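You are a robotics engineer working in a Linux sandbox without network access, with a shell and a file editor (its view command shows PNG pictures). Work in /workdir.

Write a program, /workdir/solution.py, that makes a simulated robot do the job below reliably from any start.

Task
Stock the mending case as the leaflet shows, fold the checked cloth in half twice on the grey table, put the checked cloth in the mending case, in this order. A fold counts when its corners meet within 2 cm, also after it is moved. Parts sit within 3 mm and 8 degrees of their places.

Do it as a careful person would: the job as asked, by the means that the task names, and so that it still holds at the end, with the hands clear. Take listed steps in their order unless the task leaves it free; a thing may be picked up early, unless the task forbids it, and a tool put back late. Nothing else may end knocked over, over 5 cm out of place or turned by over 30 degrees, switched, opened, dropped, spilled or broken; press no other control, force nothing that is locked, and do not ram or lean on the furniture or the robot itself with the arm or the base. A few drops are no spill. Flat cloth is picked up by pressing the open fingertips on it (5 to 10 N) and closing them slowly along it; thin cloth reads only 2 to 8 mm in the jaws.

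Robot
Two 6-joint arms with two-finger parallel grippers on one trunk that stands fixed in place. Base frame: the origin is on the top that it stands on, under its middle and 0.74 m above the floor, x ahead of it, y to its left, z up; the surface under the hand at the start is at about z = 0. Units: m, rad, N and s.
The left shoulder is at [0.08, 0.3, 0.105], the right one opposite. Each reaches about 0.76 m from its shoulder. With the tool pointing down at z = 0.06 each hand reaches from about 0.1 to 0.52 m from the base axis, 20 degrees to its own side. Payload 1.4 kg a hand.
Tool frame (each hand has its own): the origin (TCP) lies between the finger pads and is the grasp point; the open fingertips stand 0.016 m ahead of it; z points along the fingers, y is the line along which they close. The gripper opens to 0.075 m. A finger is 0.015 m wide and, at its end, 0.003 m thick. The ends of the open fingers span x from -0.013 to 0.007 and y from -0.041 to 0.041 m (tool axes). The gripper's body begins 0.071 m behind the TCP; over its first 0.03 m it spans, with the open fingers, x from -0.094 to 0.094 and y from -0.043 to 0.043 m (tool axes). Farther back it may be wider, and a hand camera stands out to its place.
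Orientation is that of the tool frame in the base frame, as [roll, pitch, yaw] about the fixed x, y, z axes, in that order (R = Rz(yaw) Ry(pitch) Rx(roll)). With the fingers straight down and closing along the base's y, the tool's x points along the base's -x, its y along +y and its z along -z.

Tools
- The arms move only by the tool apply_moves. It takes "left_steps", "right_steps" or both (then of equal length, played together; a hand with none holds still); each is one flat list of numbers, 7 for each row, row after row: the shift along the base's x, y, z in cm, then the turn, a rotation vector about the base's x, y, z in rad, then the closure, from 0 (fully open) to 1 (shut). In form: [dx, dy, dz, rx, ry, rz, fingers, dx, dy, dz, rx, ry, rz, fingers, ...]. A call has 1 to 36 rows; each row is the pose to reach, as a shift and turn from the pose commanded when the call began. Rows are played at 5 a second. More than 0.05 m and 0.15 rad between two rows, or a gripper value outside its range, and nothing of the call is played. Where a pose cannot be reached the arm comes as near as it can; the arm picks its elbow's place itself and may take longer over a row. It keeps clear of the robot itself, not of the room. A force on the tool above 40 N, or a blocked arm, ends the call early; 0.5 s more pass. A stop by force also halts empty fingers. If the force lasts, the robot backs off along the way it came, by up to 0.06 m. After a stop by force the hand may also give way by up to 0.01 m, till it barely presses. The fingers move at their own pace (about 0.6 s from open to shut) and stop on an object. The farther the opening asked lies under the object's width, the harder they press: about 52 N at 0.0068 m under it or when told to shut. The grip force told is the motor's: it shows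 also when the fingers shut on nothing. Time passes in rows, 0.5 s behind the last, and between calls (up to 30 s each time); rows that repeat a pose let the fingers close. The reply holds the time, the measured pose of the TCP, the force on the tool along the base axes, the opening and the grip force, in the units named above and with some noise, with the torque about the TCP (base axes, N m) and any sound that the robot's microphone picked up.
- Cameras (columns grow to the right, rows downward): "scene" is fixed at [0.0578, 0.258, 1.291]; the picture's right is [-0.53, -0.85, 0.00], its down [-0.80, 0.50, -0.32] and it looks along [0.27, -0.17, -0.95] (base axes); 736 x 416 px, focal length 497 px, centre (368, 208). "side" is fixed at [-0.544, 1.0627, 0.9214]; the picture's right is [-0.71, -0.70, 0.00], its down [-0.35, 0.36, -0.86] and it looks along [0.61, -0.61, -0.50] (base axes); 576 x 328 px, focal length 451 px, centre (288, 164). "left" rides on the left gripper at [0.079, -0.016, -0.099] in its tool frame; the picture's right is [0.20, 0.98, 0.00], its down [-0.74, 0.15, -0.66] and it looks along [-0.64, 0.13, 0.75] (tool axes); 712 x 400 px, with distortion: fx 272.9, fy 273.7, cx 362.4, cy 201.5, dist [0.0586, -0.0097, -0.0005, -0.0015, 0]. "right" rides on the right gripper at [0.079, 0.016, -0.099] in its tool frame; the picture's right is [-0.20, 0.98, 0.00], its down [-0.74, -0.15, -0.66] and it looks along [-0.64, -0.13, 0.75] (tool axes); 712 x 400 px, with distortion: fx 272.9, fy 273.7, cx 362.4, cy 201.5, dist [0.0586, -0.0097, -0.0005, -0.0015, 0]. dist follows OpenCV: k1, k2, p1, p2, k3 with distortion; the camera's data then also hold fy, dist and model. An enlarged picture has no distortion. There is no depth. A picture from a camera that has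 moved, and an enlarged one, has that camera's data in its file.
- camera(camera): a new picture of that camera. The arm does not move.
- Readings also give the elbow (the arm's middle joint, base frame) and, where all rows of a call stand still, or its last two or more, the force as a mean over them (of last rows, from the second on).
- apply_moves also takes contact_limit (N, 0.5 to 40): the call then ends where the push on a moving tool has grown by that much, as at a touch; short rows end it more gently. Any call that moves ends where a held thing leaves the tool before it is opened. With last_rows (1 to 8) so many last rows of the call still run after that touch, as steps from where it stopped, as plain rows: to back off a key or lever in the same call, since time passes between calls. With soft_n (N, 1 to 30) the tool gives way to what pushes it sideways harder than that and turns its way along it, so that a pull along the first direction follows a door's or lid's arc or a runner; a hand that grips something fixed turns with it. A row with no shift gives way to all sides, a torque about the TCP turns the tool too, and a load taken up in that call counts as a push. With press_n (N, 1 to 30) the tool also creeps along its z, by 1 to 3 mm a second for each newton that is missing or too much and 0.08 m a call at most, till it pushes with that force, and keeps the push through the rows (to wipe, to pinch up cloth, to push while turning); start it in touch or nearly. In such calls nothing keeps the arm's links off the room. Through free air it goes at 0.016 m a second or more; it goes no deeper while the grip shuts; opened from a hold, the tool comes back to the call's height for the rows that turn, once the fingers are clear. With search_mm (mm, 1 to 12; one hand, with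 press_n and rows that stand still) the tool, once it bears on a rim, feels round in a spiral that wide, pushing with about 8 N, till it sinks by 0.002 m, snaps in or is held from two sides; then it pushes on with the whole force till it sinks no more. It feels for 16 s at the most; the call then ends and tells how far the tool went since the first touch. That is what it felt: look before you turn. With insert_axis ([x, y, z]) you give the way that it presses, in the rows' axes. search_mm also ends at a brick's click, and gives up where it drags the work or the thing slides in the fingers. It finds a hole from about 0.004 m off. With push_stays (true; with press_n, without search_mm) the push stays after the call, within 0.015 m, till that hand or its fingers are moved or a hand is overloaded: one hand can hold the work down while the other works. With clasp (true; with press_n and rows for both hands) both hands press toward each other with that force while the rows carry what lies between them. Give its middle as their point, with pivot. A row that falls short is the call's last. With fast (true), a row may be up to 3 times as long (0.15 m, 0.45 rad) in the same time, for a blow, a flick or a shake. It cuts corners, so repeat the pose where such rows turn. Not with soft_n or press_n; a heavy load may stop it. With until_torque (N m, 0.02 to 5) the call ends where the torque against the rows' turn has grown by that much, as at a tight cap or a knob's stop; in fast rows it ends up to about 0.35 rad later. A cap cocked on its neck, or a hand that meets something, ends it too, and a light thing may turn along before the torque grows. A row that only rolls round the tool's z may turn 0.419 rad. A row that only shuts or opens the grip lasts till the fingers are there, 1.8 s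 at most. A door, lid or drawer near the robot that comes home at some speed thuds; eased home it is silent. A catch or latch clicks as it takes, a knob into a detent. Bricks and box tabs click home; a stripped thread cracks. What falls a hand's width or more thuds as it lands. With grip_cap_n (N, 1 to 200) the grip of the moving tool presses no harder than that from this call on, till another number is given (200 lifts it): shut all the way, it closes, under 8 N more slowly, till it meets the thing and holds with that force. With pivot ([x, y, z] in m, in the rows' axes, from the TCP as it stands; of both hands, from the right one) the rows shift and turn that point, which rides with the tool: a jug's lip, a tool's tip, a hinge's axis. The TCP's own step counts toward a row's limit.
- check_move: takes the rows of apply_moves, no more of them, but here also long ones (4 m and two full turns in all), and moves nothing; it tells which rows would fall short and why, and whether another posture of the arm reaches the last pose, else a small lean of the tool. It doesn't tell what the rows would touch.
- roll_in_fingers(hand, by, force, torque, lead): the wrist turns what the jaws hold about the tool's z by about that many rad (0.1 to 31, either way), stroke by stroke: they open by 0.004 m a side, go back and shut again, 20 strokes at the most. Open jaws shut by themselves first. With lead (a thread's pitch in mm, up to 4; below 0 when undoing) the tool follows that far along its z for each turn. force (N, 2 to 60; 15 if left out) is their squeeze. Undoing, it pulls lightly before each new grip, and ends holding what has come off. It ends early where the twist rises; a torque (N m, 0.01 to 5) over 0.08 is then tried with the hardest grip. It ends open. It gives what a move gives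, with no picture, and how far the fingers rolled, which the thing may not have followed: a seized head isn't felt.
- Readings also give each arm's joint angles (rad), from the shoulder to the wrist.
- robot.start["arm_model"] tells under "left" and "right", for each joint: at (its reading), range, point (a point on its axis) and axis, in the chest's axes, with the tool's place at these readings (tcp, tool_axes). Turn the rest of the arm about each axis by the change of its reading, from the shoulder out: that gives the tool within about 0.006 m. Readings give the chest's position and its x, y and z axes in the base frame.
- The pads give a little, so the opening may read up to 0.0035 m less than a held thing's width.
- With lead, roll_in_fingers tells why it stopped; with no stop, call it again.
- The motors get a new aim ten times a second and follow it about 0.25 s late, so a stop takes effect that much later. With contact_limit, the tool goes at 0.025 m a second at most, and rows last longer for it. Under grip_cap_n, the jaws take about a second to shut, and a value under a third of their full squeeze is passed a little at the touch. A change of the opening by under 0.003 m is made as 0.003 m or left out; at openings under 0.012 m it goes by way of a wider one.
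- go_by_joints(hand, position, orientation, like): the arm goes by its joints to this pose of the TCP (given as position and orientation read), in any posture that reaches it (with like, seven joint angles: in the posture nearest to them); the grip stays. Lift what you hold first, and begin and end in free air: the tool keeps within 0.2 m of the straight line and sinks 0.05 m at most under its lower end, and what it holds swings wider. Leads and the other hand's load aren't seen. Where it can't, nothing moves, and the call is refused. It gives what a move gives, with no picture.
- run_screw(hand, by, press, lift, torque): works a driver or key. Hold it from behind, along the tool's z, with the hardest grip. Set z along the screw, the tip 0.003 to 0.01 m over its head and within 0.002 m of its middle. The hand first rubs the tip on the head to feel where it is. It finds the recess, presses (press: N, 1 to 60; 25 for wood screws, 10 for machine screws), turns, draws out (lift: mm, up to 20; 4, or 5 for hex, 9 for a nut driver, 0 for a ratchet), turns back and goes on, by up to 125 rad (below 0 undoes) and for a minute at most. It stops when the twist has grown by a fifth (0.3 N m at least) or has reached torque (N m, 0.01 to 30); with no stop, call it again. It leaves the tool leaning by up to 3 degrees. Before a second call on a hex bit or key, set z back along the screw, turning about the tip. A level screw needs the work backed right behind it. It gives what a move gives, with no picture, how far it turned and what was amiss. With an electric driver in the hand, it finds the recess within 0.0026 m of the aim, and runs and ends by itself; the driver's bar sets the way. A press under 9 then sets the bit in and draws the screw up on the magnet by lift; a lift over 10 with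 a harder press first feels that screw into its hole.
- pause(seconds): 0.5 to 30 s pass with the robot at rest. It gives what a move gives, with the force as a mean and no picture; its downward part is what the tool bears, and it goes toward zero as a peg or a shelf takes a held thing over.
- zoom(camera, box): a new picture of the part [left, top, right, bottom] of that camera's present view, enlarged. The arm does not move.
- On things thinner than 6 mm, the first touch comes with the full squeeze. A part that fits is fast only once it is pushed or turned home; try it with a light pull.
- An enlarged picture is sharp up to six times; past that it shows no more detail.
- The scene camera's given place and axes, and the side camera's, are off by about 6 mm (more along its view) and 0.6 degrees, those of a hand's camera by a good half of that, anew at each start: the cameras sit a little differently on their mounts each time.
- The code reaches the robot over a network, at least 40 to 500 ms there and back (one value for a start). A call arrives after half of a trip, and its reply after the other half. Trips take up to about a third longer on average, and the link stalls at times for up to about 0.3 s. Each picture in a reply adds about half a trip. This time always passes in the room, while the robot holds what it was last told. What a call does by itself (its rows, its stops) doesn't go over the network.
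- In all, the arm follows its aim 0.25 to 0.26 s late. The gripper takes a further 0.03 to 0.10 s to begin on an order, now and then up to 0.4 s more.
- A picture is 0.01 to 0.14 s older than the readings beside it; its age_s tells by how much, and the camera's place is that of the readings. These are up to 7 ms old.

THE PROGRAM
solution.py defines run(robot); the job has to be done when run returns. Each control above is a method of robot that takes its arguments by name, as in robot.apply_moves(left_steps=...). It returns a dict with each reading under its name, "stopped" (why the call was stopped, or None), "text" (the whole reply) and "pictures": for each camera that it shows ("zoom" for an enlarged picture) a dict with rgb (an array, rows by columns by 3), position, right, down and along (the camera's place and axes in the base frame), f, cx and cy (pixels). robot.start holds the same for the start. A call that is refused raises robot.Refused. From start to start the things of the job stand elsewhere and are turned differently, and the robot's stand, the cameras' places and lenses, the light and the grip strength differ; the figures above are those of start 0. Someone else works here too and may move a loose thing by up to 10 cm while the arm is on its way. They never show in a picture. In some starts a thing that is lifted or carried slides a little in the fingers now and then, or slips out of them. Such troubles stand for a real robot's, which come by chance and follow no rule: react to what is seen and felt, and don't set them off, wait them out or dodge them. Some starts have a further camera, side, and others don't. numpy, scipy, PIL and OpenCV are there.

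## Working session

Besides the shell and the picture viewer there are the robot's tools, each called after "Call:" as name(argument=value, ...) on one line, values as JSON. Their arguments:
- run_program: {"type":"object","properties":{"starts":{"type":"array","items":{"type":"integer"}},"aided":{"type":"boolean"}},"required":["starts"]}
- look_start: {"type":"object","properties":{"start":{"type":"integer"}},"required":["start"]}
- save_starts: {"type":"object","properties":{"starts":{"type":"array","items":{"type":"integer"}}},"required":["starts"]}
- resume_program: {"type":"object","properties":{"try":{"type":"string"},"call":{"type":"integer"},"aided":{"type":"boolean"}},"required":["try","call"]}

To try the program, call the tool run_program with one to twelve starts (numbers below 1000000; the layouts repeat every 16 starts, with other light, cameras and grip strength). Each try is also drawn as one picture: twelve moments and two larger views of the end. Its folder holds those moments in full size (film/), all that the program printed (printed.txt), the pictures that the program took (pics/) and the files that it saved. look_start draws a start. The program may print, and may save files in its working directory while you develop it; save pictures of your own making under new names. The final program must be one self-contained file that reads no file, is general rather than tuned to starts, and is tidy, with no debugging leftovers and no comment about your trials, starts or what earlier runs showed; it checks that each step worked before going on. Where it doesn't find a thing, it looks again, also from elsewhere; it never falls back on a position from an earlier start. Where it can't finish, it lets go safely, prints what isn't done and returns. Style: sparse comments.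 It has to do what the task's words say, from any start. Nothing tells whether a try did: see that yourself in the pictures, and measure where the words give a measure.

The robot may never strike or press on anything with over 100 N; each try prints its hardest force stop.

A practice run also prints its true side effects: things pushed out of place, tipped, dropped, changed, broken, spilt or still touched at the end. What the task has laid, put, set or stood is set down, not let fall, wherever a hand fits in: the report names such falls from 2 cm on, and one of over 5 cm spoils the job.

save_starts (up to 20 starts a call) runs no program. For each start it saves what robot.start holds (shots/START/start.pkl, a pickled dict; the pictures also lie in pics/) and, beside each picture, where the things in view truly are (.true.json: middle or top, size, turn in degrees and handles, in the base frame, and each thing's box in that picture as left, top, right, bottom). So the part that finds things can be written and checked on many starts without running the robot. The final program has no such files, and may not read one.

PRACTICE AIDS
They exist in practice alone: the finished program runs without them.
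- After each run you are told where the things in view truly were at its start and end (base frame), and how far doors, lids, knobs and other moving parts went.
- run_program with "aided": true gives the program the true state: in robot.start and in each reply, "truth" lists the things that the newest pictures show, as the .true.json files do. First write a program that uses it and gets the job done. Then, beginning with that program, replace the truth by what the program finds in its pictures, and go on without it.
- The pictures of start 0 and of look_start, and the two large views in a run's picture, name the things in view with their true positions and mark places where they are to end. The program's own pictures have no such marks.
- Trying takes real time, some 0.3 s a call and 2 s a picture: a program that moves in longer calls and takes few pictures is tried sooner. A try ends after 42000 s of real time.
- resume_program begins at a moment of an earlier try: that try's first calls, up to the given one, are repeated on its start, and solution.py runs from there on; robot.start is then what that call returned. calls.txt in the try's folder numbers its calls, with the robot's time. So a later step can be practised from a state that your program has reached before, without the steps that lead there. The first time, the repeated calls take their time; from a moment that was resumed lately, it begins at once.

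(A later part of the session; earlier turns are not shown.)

```bash
cd /workdir && grep -n "TABLE_HALF" src/3_room.py | head -3 && cat src/dev_hooks.py
```

```text
52:TABLE_HALF = np.array([.4, .6, 0])
67:    points, tangents = border(rectangle(-TABLE_HALF[0], TABLE_HALF[0], TABLE_HALF[1], 0), 50)
100:        return (abs(apply(inverse(self.table), points)) < TABLE_HALF - margin)[..., :2].all(-1)


import pickle, time, sys, traceback
np.set_printoptions(precision=4, suppress=True, linewidth=250)
D = dict(n=0, clock=0, truth=[], log=None, views=None, nv=0, all={})
def dev(*a, level=1):
    if D['log'] is None: D['log'] = open('log.txt', 'w')
    def f(x):
        if isinstance(x, (np.ndarray, float, np.floating)): return np.round(np.asarray(x, float), 1 if np.nanmax(np.abs(x), initial=0) > 3.2 else 4)
        return x
    if level <= 2: print(f"{D['n']} {D['clock']:.0f}s", ' ' * (level - 1) * 3, *map(f, a), file=D['log'], flush=True)
def keep(view, camera):
    if D['views'] is None: D['views'] = open('views.pkl', 'wb')
    rig = camera.rig; arm = getattr(rig, camera.name) if camera.name != 'scene' else None
    who = [f.name for f in traceback.extract_stack()[-7:-2] if f.name not in ('look', 'take')]
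    view.number = D['nv']; D['nv'] += 1
    pickle.dump(dict(n=D['n'], camera=camera.name, focal=view.focal, centre=view.centre, frame=view.frame, cast=view.cast, screens=view.screens, truth=D['truth'], who=who,
                     case=rig.room.case, table=rig.room.table, leaflet=rig.room.leaflet, tool=arm and arm.tool, mount=arm and arm.mount, gap=arm and arm.gap, read=arm and arm.read_joints(),
                     held=arm and arm.held and (arm.held.name, arm.held.foot, arm.held.axis), parts=[(p.name, p.foot, p.axis, p.known) for p in rig.room.parts]), D['views']); D['views'].flush()
    dev('view', view.number, camera.name, who[-1], level=2)
def note_call(rig, control, arguments, reply):
    D['n'] += 1; D['clock'] = reply.get('clock', D['clock'])
    if control in ('zoom', 'camera'): D['truth'] = reply.get('truth', []); rig.room.case is not None and true_corners(rig)
    if control == 'apply_moves':
        extra = [l for l in reply['text'].split('\n') if not l.startswith(('left_', 'right_', 'clock', 'chest', 'truth')) and 'joints allow' not in l]
        opts = {k: v for k, v in arguments.items() if 'steps' not in k}
        for h in ('left', 'right'):
            if h + '_steps' in arguments:
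                dev('move', h[0], len(arguments[h + '_steps']) // 7, opts or '', place(getattr(rig, h).tool) * 1000, 'F', reply[h + '_contact_force'], 'gap', reply[h + '_finger_gap'], reply[h + '_finger_force'], *extra, level=1 if extra and not opts else 2)
def save_state(obj, rig, tag):
    robot, rig.robot = rig.robot, None
    def plain(o, memo={}):
        return o
    class P(pickle.Pickler):
        def persistent_id(self, o):
            return o.__name__ if isinstance(o, type) and globals().get(o.__name__) is o and o.__module__ == Rig.__module__ else None
    with open(f'state_{tag}.pkl', 'wb') as f: P(f).dump(obj)
    rig.robot = robot; dev('STATE', tag)
def load_state(data):
    import io
    class U(pickle.Unpickler):
        def persistent_load(self, name): return globals()[name]
    return U(io.BytesIO(data)).load()
def resume(robot):
    robot.start = {**robot.start, **robot.pause(seconds=.5)} if 'left_position' not in robot.start else robot.start
    st = min(map(load_state, globals().get('STATES') or [STATE]), key=lambda s: sum(norm(np.array(getattr(s, 'rig', s).reading[k]) - robot.start[k]) for k in ('left_position', 'right_position')) + .01 * abs(getattr(s, 'rig', s).reading['clock'] - robot.start['clock'])); rig = getattr(st, 'rig', st); rig.robot = robot; rig.call('pause', seconds=.5)
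    for a in rig.arms:
        a.opening = a.gap if a.read('finger_force') < 3 else 0
        if norm(place(a.aim) - place(a.read_pose)) > .012: a.retake_aim()
    return st, rig
def dev_cloth(tag):
    for c in D['truth']:
        if c['name'] == 'checked cloth':
            C = np.array(c['own_corners']) * 1000; d = np.sort(norm(C[:, None] - C)[np.triu_indices(4, 1)]); d = d[d < 120]
            show = lambda v: ','.join(str(int(round(x))) for x in v)
            if len(d) == 2:
                text = ' '.join(f'{i}{j}:{show(C[j, :2] - C[i, :2])} z{show(C[[i, j], 2])}' for i in range(4) for j in range(i + 1, 4) if norm(C[i] - C[j]) < 120)
            elif len(d) == 6: text = f'@{show(C[:, :2].mean(0))} ' + ' '.join(f'{i}:{show(C[i] - C[0])}' for i in (3, 2, 1))
            else: text = ' '.join(map(show, C))
            dev('cloth', tag, '|', text, '| max', int(d.max(initial=0)), c['top_z'], c['lies_open'])
def true_corners(rig):
    for c in D['truth']:
        if c['name'] == 'mending case' and 'top' in c: D['tcase'] = np.array([c['top'][0] - .18, c['top'][1], 0])
    for c in D['truth']:
        if c['name'] == 'checked cloth' and 'tcase' in D: return apply(rig.room.case, np.array(c['own_corners']) - D['tcase'])
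def dev_corner(arm, corner):
    C = true_corners(arm.rig)
    if corner is None: dev('corner', arm.side, None)
    elif C is not None:
        e = (C - corner) * 1000; dev('corner', arm.side[0], traceback.extract_stack()[-3].name, *[f'{i}:{x[0]:.0f},{x[1]:.0f},{x[2]:.0f}' for i, x in enumerate(e) if norm(x) < 45])
def dev_held(arms):
    C = true_corners(arms[0].rig)
    if C is not None: dev('held', *[f'{a.side[0]}{i}:{x[0]:.0f},{x[1]:.0f},{x[2]:.0f}' for a in arms for i, x in enumerate(apply(inverse(a.tool), C) * 1000) if norm(x) < 70], 'gaps', *[a.gap * 1000 for a in arms])
def dev_now(rig, tag):
    if T.get('now'): rig.call('camera', camera='scene'); C = true_corners(rig); dev('now', tag, *[f'{x[0]:.0f},{x[1]:.0f},{x[2]:.0f}' for x in C * 1000], '|', *[f'{x[0]:.0f},{x[1]:.0f},{x[2]:.0f}' for a in rig.arms for x in [tip(a.tool) * 1000]])
def dev_room(arm, tools):
    if not T.get('room'): return
    j = backward(arm.root, np.array(tools)); hand = np.vstack([finger_balls(arm.gap), HAND_BALLS * arm.mirror]); sets = (*LINK_BALLS, hand)
    pts = np.concatenate([apply(f, b[:, :3]) for f, b in zip(links(arm.root, j), sets)], 1)
    d = arm.room.distance(pts) - np.vstack(sets)[:, 3]; own = self_clearance(arm.side, j, hand).min(); m = np.minimum(j - LOWER, UPPER - j).min()
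    if d.min() < .012 or own < .012 or m < .02: dev('TIGHT', arm.side[0], [f.name for f in traceback.extract_stack()[-6:-2]], round(d.min() * 1000), pts.reshape(-1, 3)[d.argmin()].round(2), 'own', round(own * 1000), 'range', round(m, 2))
def virtual_parts(rig):
    rig.room.parts = [Part(n, apply(rig.room.case, [*SEATS[n][:2], SEATS[n][3]])) for n in ORDER]
```

```bash
cd /workdir && python3 wv.py "061_*" 3 520 "who=='peek'" ; cat wv.py; cat cs ln
```

```text
pictures 4 views 3
3
"""wv.py RUNGLOB cols width expr [crop]: montage of views with true cloth corners; expr over who, cam, k, n"""
from devlib import *
ims=[]
for d in sorted(glob.glob(f'/workdir/runs/{sys.argv[1]}'),key=lambda d:int(d.split('start')[1])):
    cnt={}; tcase=truecase(int(d.split('start')[1]))
    for m in runviews(d.split('/')[-1]):
        who=[w for w in m['who'] if not w.startswith('<')][-1]; cam=m['camera']; k=cnt[who]=cnt.get(who,-1)+1; n=m['n']
        if eval(sys.argv[4]):
            im=cv2.imread(m['file']); h,w=im.shape[:2]
            for c in m['truth']:
                if 'own_corners' in c and m['case'] is not None:
                    for uv,col in zip(load(m).project(apply(m['case']@inverse(tcase),c['own_corners'])),((0,0,255),(0,255,0),(0,255,255),(255,0,255))): dots(im,uv,col,3)
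            if sys.argv[5:] and cam!='scene': im=im[:int(h*.7),int(w*.15):int(w*.85)].copy()
            cv2.putText(im,f"{d.split('start')[1]} {n} {who}",(3,20),0,.7,(0,255,255),2); ims.append(im)
mont(ims,'v/a.png',int(sys.argv[2]),int(sys.argv[3])); print(len(ims))
#!/bin/bash
./cg2 $1 ${2:-ready1} . | grep -Ev "^guess|^found|^slide|now pressed|now shut|now aimed|now hang|now trail|splays|TIGHT|^. pinch|^. aim|^tip|^laid|held l[03]|^beside" | awk '/^way/{w++; if(w%7!=5 && w%7!=6) next} /^sheet/{if(p==1) next; p=1} !/^sheet/{p=0} {print}' | sed 's/^sheet .*\] \([01]\.[0-9]*\) |/sheet \1/' | cut -c1-150
#!/bin/bash
# ln N [regex]: logs of the last N runs
for r in $(ls -t /workdir/runs | head -$1 | tac); do echo == $r; /workdir/lg $r "${2:-.}" | cut -d' ' -f3- | sed 's/^cloth //'; done
```

View /workdir/v/a.png

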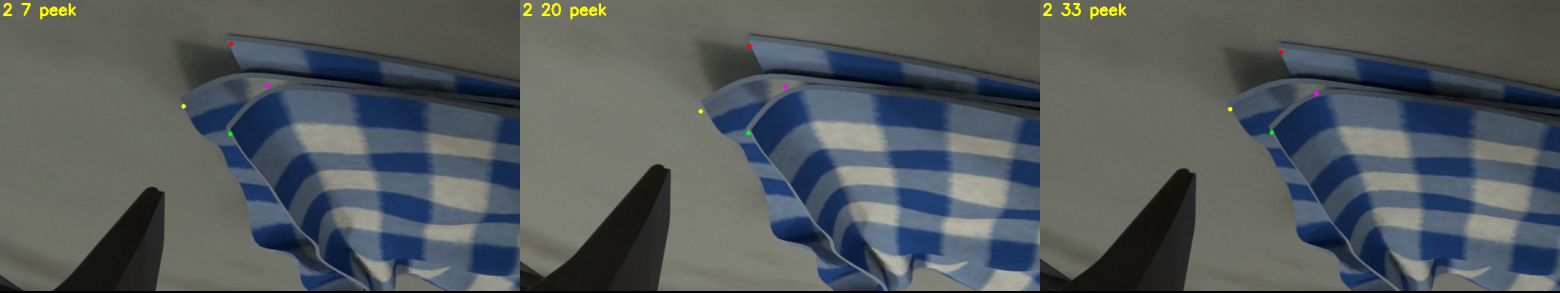

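```bash
cd /workdir && cat > x/c12.py <<'EOF'

def run(robot):
  try:
    f,rig=resume(robot); a=rig.left
    def C(tag):
        rig.call('camera',camera='scene'); dev_cloth(tag); return true_corners(rig)
    c=C('first'); a.set_opening(0)
    def t(p,h): return at_tip(flat(p)+h*Z,hand_down(-PI/2,0))
    def peek():
        a.travel(at_tip(flat(c[1])+[.03,.035,.045],hand_down(-PI/2,.7))); a.set_opening(OPEN); a.look(c[1]+grid([-.04,.08],[-.04,.02],[-.01,.02]))
    for g1 in (.033,.02):
        p=c[1]+[.004+.0225,-.011,0]; a.set_opening(.045)
        a.travel(t(p+.015*X,.045)); a.settle(t(p+.015*X,.025))
        a.follow([a.pressing(t(p+(h-.003)*.7*X,h),k*7) for h,k in ((.02,0),(.015,0),(.01,0),(.006,0),(.003,.2),(.003,.5),(.003,1),(.003,1))])
        C('pressed'); dev('tip',(tip(a.tool)-c[1])*1000)
        gs=np.linspace(.045,g1,5)[1:]
        a.follow([a.pressing(t(p,.003),7)]*4,gs); C('closed'); a.look()
        a.follow([t(p,h) for h in (.003,.01,.02,.04,.04)]); c=C('left'); peek()
  except Exception as e: dev('CRASH',repr(e),[(x.name,x.lineno) for x in traceback.extract_tb(e.__traceback__)])
EOF
python3 rb.py "060_*" fold2 x/c12.py; grep -n "def follow" -A12 src/5_robot.py
```

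```text
2120 lines
060_start13:fold2:160 060_start2:fold2:146 060_start29:fold2:146 060_start45:fold2:150 060_start9:fold2:143
204:    def follow(self, tools, openings=None, **options):
205-        return self.rig.play({self: (tools, openings)}, **options)
206-
207-    def glide(self, end, step=.015, **options):
208-        return self.follow(line(self.goal, end, step) + [end], **options)
209-
210-    def withdraw(self, distance=.055):
211-        """Draw the hand back along its fingers, or lift it where that is out of reach."""
212-        end = backed(self.goal, distance)
213-        self.glide(end if self.reaches(end, 0) else self.raised(self.goal, distance), .01)
214-
215-    def quiver(self, tools, strengths):
216-        """Follow the poses with a small shake of all joints, which cancels their friction."""
```

Call:
resume_program(try="060_start2", call=146, aided=true)

```text
start 2: the program ran to its end; ended at 291 s after 33 calls; force stops 0; side effects: none; picture: runs/062_start2/film.png
truly, at the start (base frame, m): cotton spool middle [0.306, -0.59, 0.017], turned 42.0 degrees; cotton spool middle [0.118, -0.582, 0.017], turned -128.0 degrees; cotton spool middle [0.396, -0.587, 0.017], turned -150.0 degrees; cotton spool middle [-0.015, -0.398, 0.017], turned 23.0 degrees; cotton spool middle [0.114, -0.524, 0.017], turned 66.0 degrees; pin pot middle [0.403, -0.642, 0.013], turned 72.0 degrees; thimble middle [0.24, -0.616, 0.011], turned 137.0 degrees; needle tube middle [0.537, -0.478, 0.031], turned -17.0 degrees; tape measure middle [0.127, -0.659, 0.008], turned 171.0 degrees; checked cloth middle [0.277, -0.04, 0.001], its own corners [[0.059, 0.07, 0.002], [0.166, -0.246, 0.001], [0.483, -0.146, 0.001], [0.377, 0.17, 0.001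]], 100% lying open; grey table top [0.298, -0.17, 0.0], turned -90.0 degrees; mending case top [0.391, -0.392, 0.005], turned -90.0 degrees; mending case middle [0.348, -0.392, 0.017], turned -90.0 degrees; mending kit leaflet middle [0.613, -0.023, 0.143], turned -88.0 degrees
truly, at the end (base frame, m): cotton spool middle [0.306, -0.59, 0.017], turned 42.0 degrees; cotton spool middle [0.118, -0.582, 0.017], turned -128.0 degrees; cotton spool middle [0.396, -0.587, 0.017], turned -150.0 degrees; cotton spool middle [-0.015, -0.398, 0.017], turned 23.0 degrees; cotton spool middle [0.114, -0.524, 0.017], turned 66.0 degrees; pin pot middle [0.403, -0.642, 0.013], turned 72.0 degrees; thimble middle [0.24, -0.616, 0.011], turned 137.0 degrees; needle tube middle [0.537, -0.478, 0.031], turned -17.0 degrees; tape measure middle [0.127, -0.659, 0.008], turned 171.0 degrees; checked cloth middle [0.329, 0.019, 0.005], its own corners [[0.24, 0.085, 0.001], [0.243, 0.079, 0.006], [0.233, 0.076, 0.014], [0.249, 0.073, 0.003]], 27% lying open; grey table top [0.298, -0.17, 0.0], turned -90.0 degrees; mending case top [0.391, -0.392, 0.005], turned -90.0 degrees; mending case middle [0.348, -0.392, 0.017], turned -90.0 degrees; mending kit leaflet middle [0.613, -0.023, 0.143], turned -88.0 degrees
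```

```bash
cd /workdir && ./ln 1 | head -80; python3 wv.py "062_*" 2 700 "who in ('peek','run')"
```

```text
== 062_start2
first | @248,79 3:8,-12,2 2:-9,-9,12 1:2,-10,16 | max 19 0.027 0.27
pressed | @246,78 3:8,-12,0 2:-13,-8,2 1:-4,-11,3 | max 21 0.029 0.27
tip [27.7 -11.3 -15.6]
closed | @250,78 3:8,-12,0 2:-10,-8,3 1:-1,-12,4 | max 18 0.029 0.26
left | @243,78 3:8,-12,1 2:-9,-9,11 1:-2,-9,12 | max 19 0.028 0.27
pressed | @242,77 3:9,-12,1 2:-11,-9,0 1:-4,-11,1 | max 20 0.029 0.27
tip [27.9 -10.6 -11.5]
closed | @248,76 3:11,-12,0 2:0,-8,14 1:8,-10,2 | max 18 0.027 0.26
left | @241,78 3:9,-12,2 2:-7,-9,13 1:3,-6,5 | max 19 0.027 0.27
pictures 5 views 4
4
```

View /workdir/v/a.png

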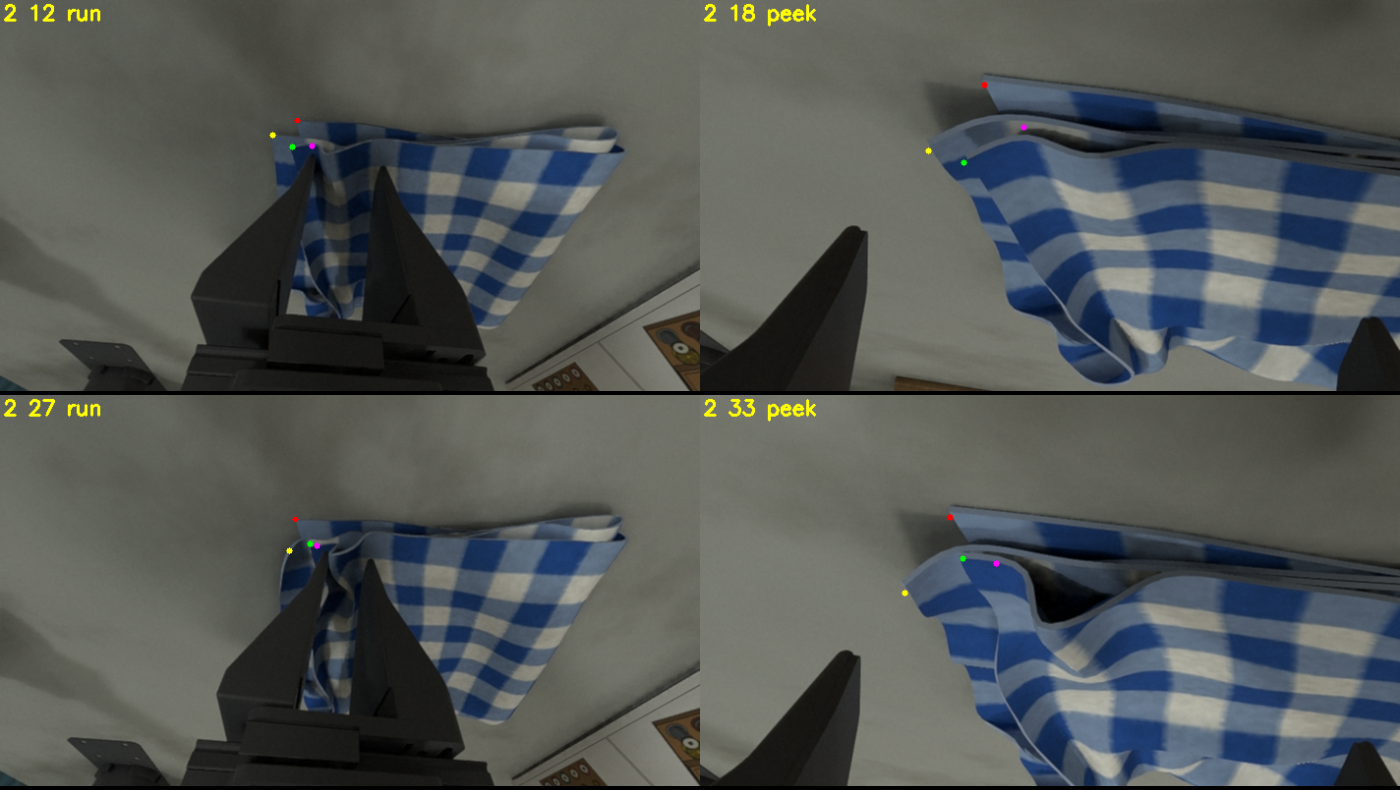

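```bash
cd /workdir; ./cs 060 | cut -c1-130
```

```text
== 2
GAP 2.8 2.5
now down 437,252,1 445,-82,2 420,-79,8 401,243,11 | 401,231,7 421,-62,9
now open 437,252,1 445,-82,2 429,-79,4 416,246,3 | 407,232,28 426,-61,26
now flat 437,252,1 444,-82,1 428,-80,2 422,246,3 | 410,232,2 431,-60,6
sheet 0.94 03:-14,-6 z1,3 12:-13,2 z1,3 | max 15 0.014 0.51
GAP 3.4 3.6
held l1:12,3,11 l2:4,3,10 gaps 3.4 3.6
now down 239,109,1 259,102,11 258,96,15 246,95,3 | 257,90,14 271,-12,15
now open 238,109,1 253,103,19 240,100,18 246,96,3 | 269,95,40 278,-13,40
now open 250,110,1 251,99,17 241,100,13 258,97,3 | 254,90,33 269,-12,34
now open 252,109,1 255,99,17 244,100,13 261,98,3 | 244,105,32 273,-13,33
sheet 0.92 @248,79 3:8,-12,2 2:-9,-9,12 1:2,-10,16 | max 19 0.027 0.27
shut | @470,-58 3:-14,-7,2 2:-9,8,12 1:-11,-4,16 | max 19 0.029 0.25
GAP 6.7 [17.1 2. 1.7]
way | @479,-319 3:-11,-12,2 2:-3,-8,16 1:-5,-19,17 | max 25 0.041 0.24
way | @482,-290 3:-12,-9,2 2:-4,-7,16 1:-5,-16,17 | max 23 0.036 0.22
GAP 3.1
sheet 0.92 @482,-289 3:-12,-7,2 2:-4,-6,16 1:-5,-15,16 | max 22 0.037 0.24
== 9
GAP 2.7 2.6
now down 431,256,2 437,-74,1 409,-73,11 400,252,11 | 399,240,8 410,-58,10
now open 433,256,3 437,-74,1 422,-73,4 412,252,10 | 402,239,27 414,-59,26
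now flat 438,253,2 437,-75,1 427,-73,2 413,251,2 | 407,240,3 417,-58,4
sheet 0.93 03:-21,-3 z2,7 12:-10,1 z1,3 | max 21 0.015 0.52
GAP 4.3 8.3
held l1:12,3,12 l2:3,4,10 gaps 4.1 8.2
now down 240,133,1 261,124,10 259,118,16 243,110,3 | 258,114,13 262,-2,12
now open 239,133,1 252,127,18 239,120,18 243,113,3 | 268,117,40 272,-3,39
now open 245,132,1 247,130,15 235,118,13 249,113,3 | 250,114,35 257,-4,32
now open 246,128,1 249,127,15 237,113,13 252,109,3 | 243,131,33 264,-2,30
sheet 0.94 @253,113 3:6,-19,2 2:-9,-15,12 1:3,-1,14 | max 21 0.022 0.28
shut | @520,8 3:-18,-5,2 2:-14,9,12 1:1,-6,14 | max 22 0.027 0.27
GAP 7.0 [14.2 0.1 0.3]
way | @516,-258 3:-19,-6,2 2:-13,4,13 1:0,-11,15 | max 23 0.04 0.25
way | @520,-236 3:-19,-5,2 2:-14,-1,19 1:0,-10,15 | max 23 0.038 0.23
GAP 3.2
sheet 0.93 @520,-236 3:-20,-3,2 2:-15,-1,21 1:1,-10,16 | max 26 0.027 0.26
== 13
GAP 2.6 2.8
now down 451,279,1 433,-53,2 410,-48,8 408,277,10 | 407,264,7 409,-32,9
now open 451,279,1 433,-54,2 421,-48,4 421,277,4 | 410,265,30 413,-33,27
now flat 450,279,1 432,-54,1 419,-49,2 423,278,3 | 415,265,4 417,-33,5
sheet 0.91 03:-23,-2 z1,3 12:-11,7 z1,3 | max 23 0.014 0.52
GAP 4.4 2.0
GAP 4.4 3.6
held l1:8,13,17 l2:13,2,9 gaps 4.2 3.6
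now down 241,133,1 274,117,13 262,124,12 246,114,3 | 261,111,15 272,7,15
now open 241,134,1 250,122,20 243,125,18 246,114,2 | 272,115,42 280,7,37
now open 253,135,1 247,124,11 243,127,11 258,116,2 | 256,110,36 270,6,32
now open 263,135,1 257,125,11 253,128,12 267,117,2 | 256,126,35 275,8,32
sheet 0.89 @255,136 3:4,-18,1 2:-10,-7,11 1:-6,-10,10 | max 20 0.024 0.27
shut | @466,53 3:-19,-4,1 2:-7,9,12 1:-10,4,9 | max 20 0.023 0.26
GAP 4.2 [15. 1.3 1.5]
way | @465,-208 3:-21,-6,1 2:-9,4,13 1:-11,0,11 | max 21 0.032 0.25
way | @450,-183 3:-20,-4,2 2:-8,0,16 1:-10,-1,18 | max 20 0.041 0.23
GAP 3.6
sheet 0.92 @450,-182 3:-21,0,1 2:-9,-1,16 1:-11,1,21 | max 23 0.031 0.25
== 29
GAP 2.6 2.9
now down 434,299,1 443,-34,2 418,-33,7 396,290,12 | 400,279,7 417,-17,8
now open 434,299,1 443,-34,2 428,-33,4 412,292,3 | 404,280,29 422,-16,32
now flat 434,299,1 443,-34,1 425,-33,3 418,293,3 | 409,280,2 426,-16,9
sheet 0.93 03:-16,-7 z1,3 12:-14,2 z1,3 | max 17 0.015 0.53
GAP 3.8 8.1
held l1:12,0,11 l2:5,1,10 gaps 3.6 7.8
now down 250,165,1 273,156,11 272,151,17 265,159,3 | 273,143,15 275,40,12
now open 250,165,1 269,162,19 252,158,16 265,160,3 | 281,148,42 285,39,37
now open 259,165,1 263,159,16 249,155,13 275,161,3 | 265,146,34 275,40,31
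now open 260,162,1 265,158,16 252,151,14 276,160,3 | 261,161,32 279,39,30
sheet 0.91 @260,148 3:16,-2,2 2:-8,-11,13 1:5,-4,15 | max 27 0.027 0.28
shut | @486,40 3:-5,-16,2 2:-10,10,14 1:-5,-10,16 | max 29 0.026 0.27
GAP 8.7 [13.8 0.9 1.3]
way | @461,-207 3:-6,-15,2 2:-14,6,14 1:-7,-24,16 | max 30 0.039 0.26
way | @460,-184 3:-6,-7,2 2:-14,0,17 1:-7,-1,10 | max 22 0.033 0.23
GAP 8.2
sheet 0.93 @460,-185 3:-6,-9,2 2:-14,0,17 1:-7,-3,11 | max 22 0.03 0.24
== 45
GAP 2.7 2.7
now down 445,283,1 436,-51,1 412,-45,10 405,278,11 | 406,266,8 411,-28,10
now open 445,283,1 436,-51,1 423,-46,4 418,279,3 | 408,266,28 415,-29,32
now flat 445,283,1 436,-51,1 422,-47,3 421,279,3 | 413,267,3 420,-31,7
sheet 0.91 03:-22,-4 z1,3 12:-13,5 z1,3 | max 22 0.014 0.51
GAP 3.8 6.7
held l1:15,2,10 l2:10,2,7 gaps 3.5 6.7
now down 239,159,1 264,151,12 263,149,18 242,140,3 | 263,134,16 260,35,12
now open 238,159,1 260,155,20 240,154,15 243,140,3 | 272,139,42 270,33,36
now open 254,160,1 259,152,21 247,155,10 257,141,3 | 259,135,36 258,35,30
now open 264,160,1 269,152,18 257,154,9 268,141,2 | 261,150,34 264,34,31
sheet 0.94 @270,158 3:4,-19,1 2:-7,-6,8 1:5,-7,17 | max 20 0.027 0.27
shut | @468,48 3:-19,-4,2 2:-4,3,8 1:-3,-14,16 | max 23 0.032 0.26
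GAP 6.2 [14.9 2.5 1.1]
way | @476,-220 3:-18,-4,2 2:-1,-7,9 1:0,-25,15 | max 30 0.051 0.25
way | @480,-190 3:-18,-3,2 2:0,-5,9 1:3,-22,14 | max 30 0.044 0.23
GAP 3.0
sheet 0.91 @480,-188 3:-19,-2,2 2:-1,-4,10 1:3,-20,14 | max 30 0.036 0.26
```

```bash
cd /workdir && cp src/7_cloth.py old/7_cloth_v3.py && python3 - <<'EOF'
from ed import *
f='7_cloth.py'
sub(f,"short=.028, along=.001, land=(-.016, -.008), side=.002,","short=.022, along=-.002, land=(-.008, -.014), side=-.005,")
sub(f,"(0, .014), (.056, .012), (.064, .012)))","(0, .014), (.046, .012), (.054, .012)))")
sub(f,"""        if self.LAYERS == 1:
            self.corners[left] = self.corners[left] + ((self.spacing() - spacing) / 2 - T['along']) * across
        self.corners[right] = self.corners[left] + spacing * across
""","""        if self.LAYERS == 1:
            self.corners[right] = self.corners[right] - ((self.spacing() - spacing) / 2 + T['along']) * across
        self.corners[left] = self.corners[right] - spacing * across
""")
sub(f,"""        self.go((short + .02, .035), (short + .004, .012))
""","""        self.go(*[(short + .016, .03)] * 2)
        self.aim_at_other_end(1)
        self.go((short + .004, .012))
""")
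sub(f,"The left hand has the corners, the right one the first fold.","The right hand has the corners, the left one the first fold.")
sub(f,"2, (.027, .03), (.6, .55)","2, (.03, .027), (.6, .55)")
sub(f,"self.insets[self.rig.left] = .014","self.insets[self.rig.right] = .014")
sub(f,"self.arrange(self.beside + [.28, .125, 0], -Y, X)","self.arrange(self.beside + [.28, .125, 0], Y, X)")
EOF
cat x/c10.py; python3 bx.py x/c10.py && timeout 500 python3 -u mock.py 0 13 2 2>&1 | tail -30 | cut -c1-220
```

```text
def run(robot):
  try:
    n,rig=ready(robot); T.update(now=1,room=1); virtual_parts(rig); f=Folder(rig)
    f.survey(); f.fold(FirstFold); save_state(f,rig,'fold1'); f.fold(SecondFold); save_state(f,rig,'fold2')
    f.arrange(flat(apply(f.tray,.26*X)),X,-Y,.025); save_state(f,rig,'slid'); f.stow(); f.survey()
  except Exception as e: dev('CRASH',repr(e),[(x.name,x.lineno) for x in traceback.extract_tb(e.__traceback__)])
2121 lines
101 237s  TIGHT r ['make', 'stroke_open', 'stroke', 'pin_and_open'] 11 [ 0.28 -0.05  0.07] own 171 range 0.74
117 272s  slide [0.4443 0.1198 0.    ] -1.5708 left [0.34 0.21 0.49 0.13] expect sheet [444. 120.] -1.57 [166. 166.] 1.00
125 286s  TIGHT r ['<module>', 'run', 'stow', 'follow'] 7 [ 0.42 -0.01  0.03] own 176 range 0.27
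126 288s  TIGHT r ['<module>', 'run', 'stow', 'squeeze'] 3 [ 0.53 -0.02  0.03] own 172 range 0.27
135 302s  TIGHT r ['<module>', 'run', 'stow', 'carry'] 11 [ 0.44 -0.2   0.02] own 135 range 0.39
137 303s  TIGHT r ['<module>', 'run', 'stow', 'carry'] 9 [ 0.44 -0.16  0.02] own 139 range 0.43
139 305s  TIGHT r ['<module>', 'run', 'stow', 'carry'] 9 [ 0.44 -0.15  0.02] own 147 range 0.45
== 13
5 3s  TIGHT r ['stand_aside', 'go_to_any', 'travel', 'follow'] -29 [ 0.15 -0.72  0.29] own 153 range 0.22
16 31s  slide [0.3    0.0743 0.    ] -0.2 left right [0.32 0.17 0.32 0.19] [ 0.32 -0.06  0.28 -0.04] expect sheet [300.  74.] 0.00 [340. 340.] 0.93
61 141s  slide [0.28   0.0393 0.    ] -1.5708 right [ 0.39 -0.03  0.22 -0.09] expect sheet [280.  39.] -0.79 [166. 333.] 1.00
71 165s  slide [0.28   0.0393 0.    ] -0.7854 right [ 0.21 -0.08  0.09  0.04] expect sheet [224.  83.] -1.57 [166. 333.] 1.00
81 184s  slide [0.28   0.0393 0.    ] 0.0 left [0.26 0.05 0.32 0.01] expect sheet [280.  39.] -1.57 [166. 333.] 1.00
94 212s  TIGHT r ['fold', 'make', 'take_up', 'pinch'] 4 [ 0.4  -0.17  0.05] own 215 range 0.68
95 214s  TIGHT r ['make', 'take_up', 'pinch', 'squeeze'] 3 [ 0.42 -0.17  0.04] own 213 range 0.64
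96 218s  TIGHT r ['take_up', 'pinch', 'go', 'carry'] 6 [ 0.42 -0.17  0.05] own 214 range 0.65
127 292s  slide [ 0.3969 -0.0413  0.    ] -1.5708 left [ 0.33  0.12  0.45 -0.02] expect sheet [397. -41.] -1.57 [166. 166.] 1.00
136 311s  TIGHT r ['<module>', 'run', 'stow', 'squeeze'] 11 [ 0.49 -0.17  0.03] own 168 range 0.53
145 324s  TIGHT r ['<module>', 'run', 'stow', 'carry'] 11 [ 0.39 -0.36  0.02] own 113 range 0.37
147 326s  TIGHT r ['<module>', 'run', 'stow', 'carry'] 9 [ 0.39 -0.32  0.02] own 117 range 0.4
149 327s  TIGHT r ['<module>', 'run', 'stow', 'carry'] 9 [ 0.39 -0.31  0.02] own 117 range 0.46
== 2
15 26s  slide [0.3    0.0378 0.    ] -0.2 left right [0.32 0.11 0.32 0.15] [ 0.32 -0.12  0.28 -0.07] expect sheet [300.  38.] 0.00 [340. 340.] 0.93
61 142s  slide [0.28   0.0028 0.    ] -1.5708 right [ 0.39 -0.07  0.22 -0.12] expect sheet [280.   3.] -0.79 [166. 333.] 1.00
71 164s  slide [0.28   0.0028 0.    ] -0.7854 right [ 0.21 -0.12  0.09  0.01] expect sheet [224.  47.] -1.57 [166. 333.] 1.00
81 183s  slide [0.28   0.0028 0.    ] 0.0 right [ 0.26  0.02  0.32 -0.03] expect sheet [280.   3.] -1.57 [166. 333.] 1.00
125 290s  slide [ 0.3984 -0.1076  0.    ] -1.5708 right [ 0.4   0.04  0.4  -0.16] expect sheet [ 398. -108.] -1.57 [166. 166.] 1.00
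143 319s  TIGHT r ['<module>', 'run', 'stow', 'carry'] 11 [ 0.4  -0.43  0.02] own 111 range 0.17
145 321s  TIGHT r ['<module>', 'run', 'stow', 'carry'] 9 [ 0.4  -0.39  0.02] own 117 range 0.2
147 322s  TIGHT r ['<module>', 'run', 'stow', 'carry'] 9 [ 0.4  -0.38  0.02] own 119 range 0.29
```

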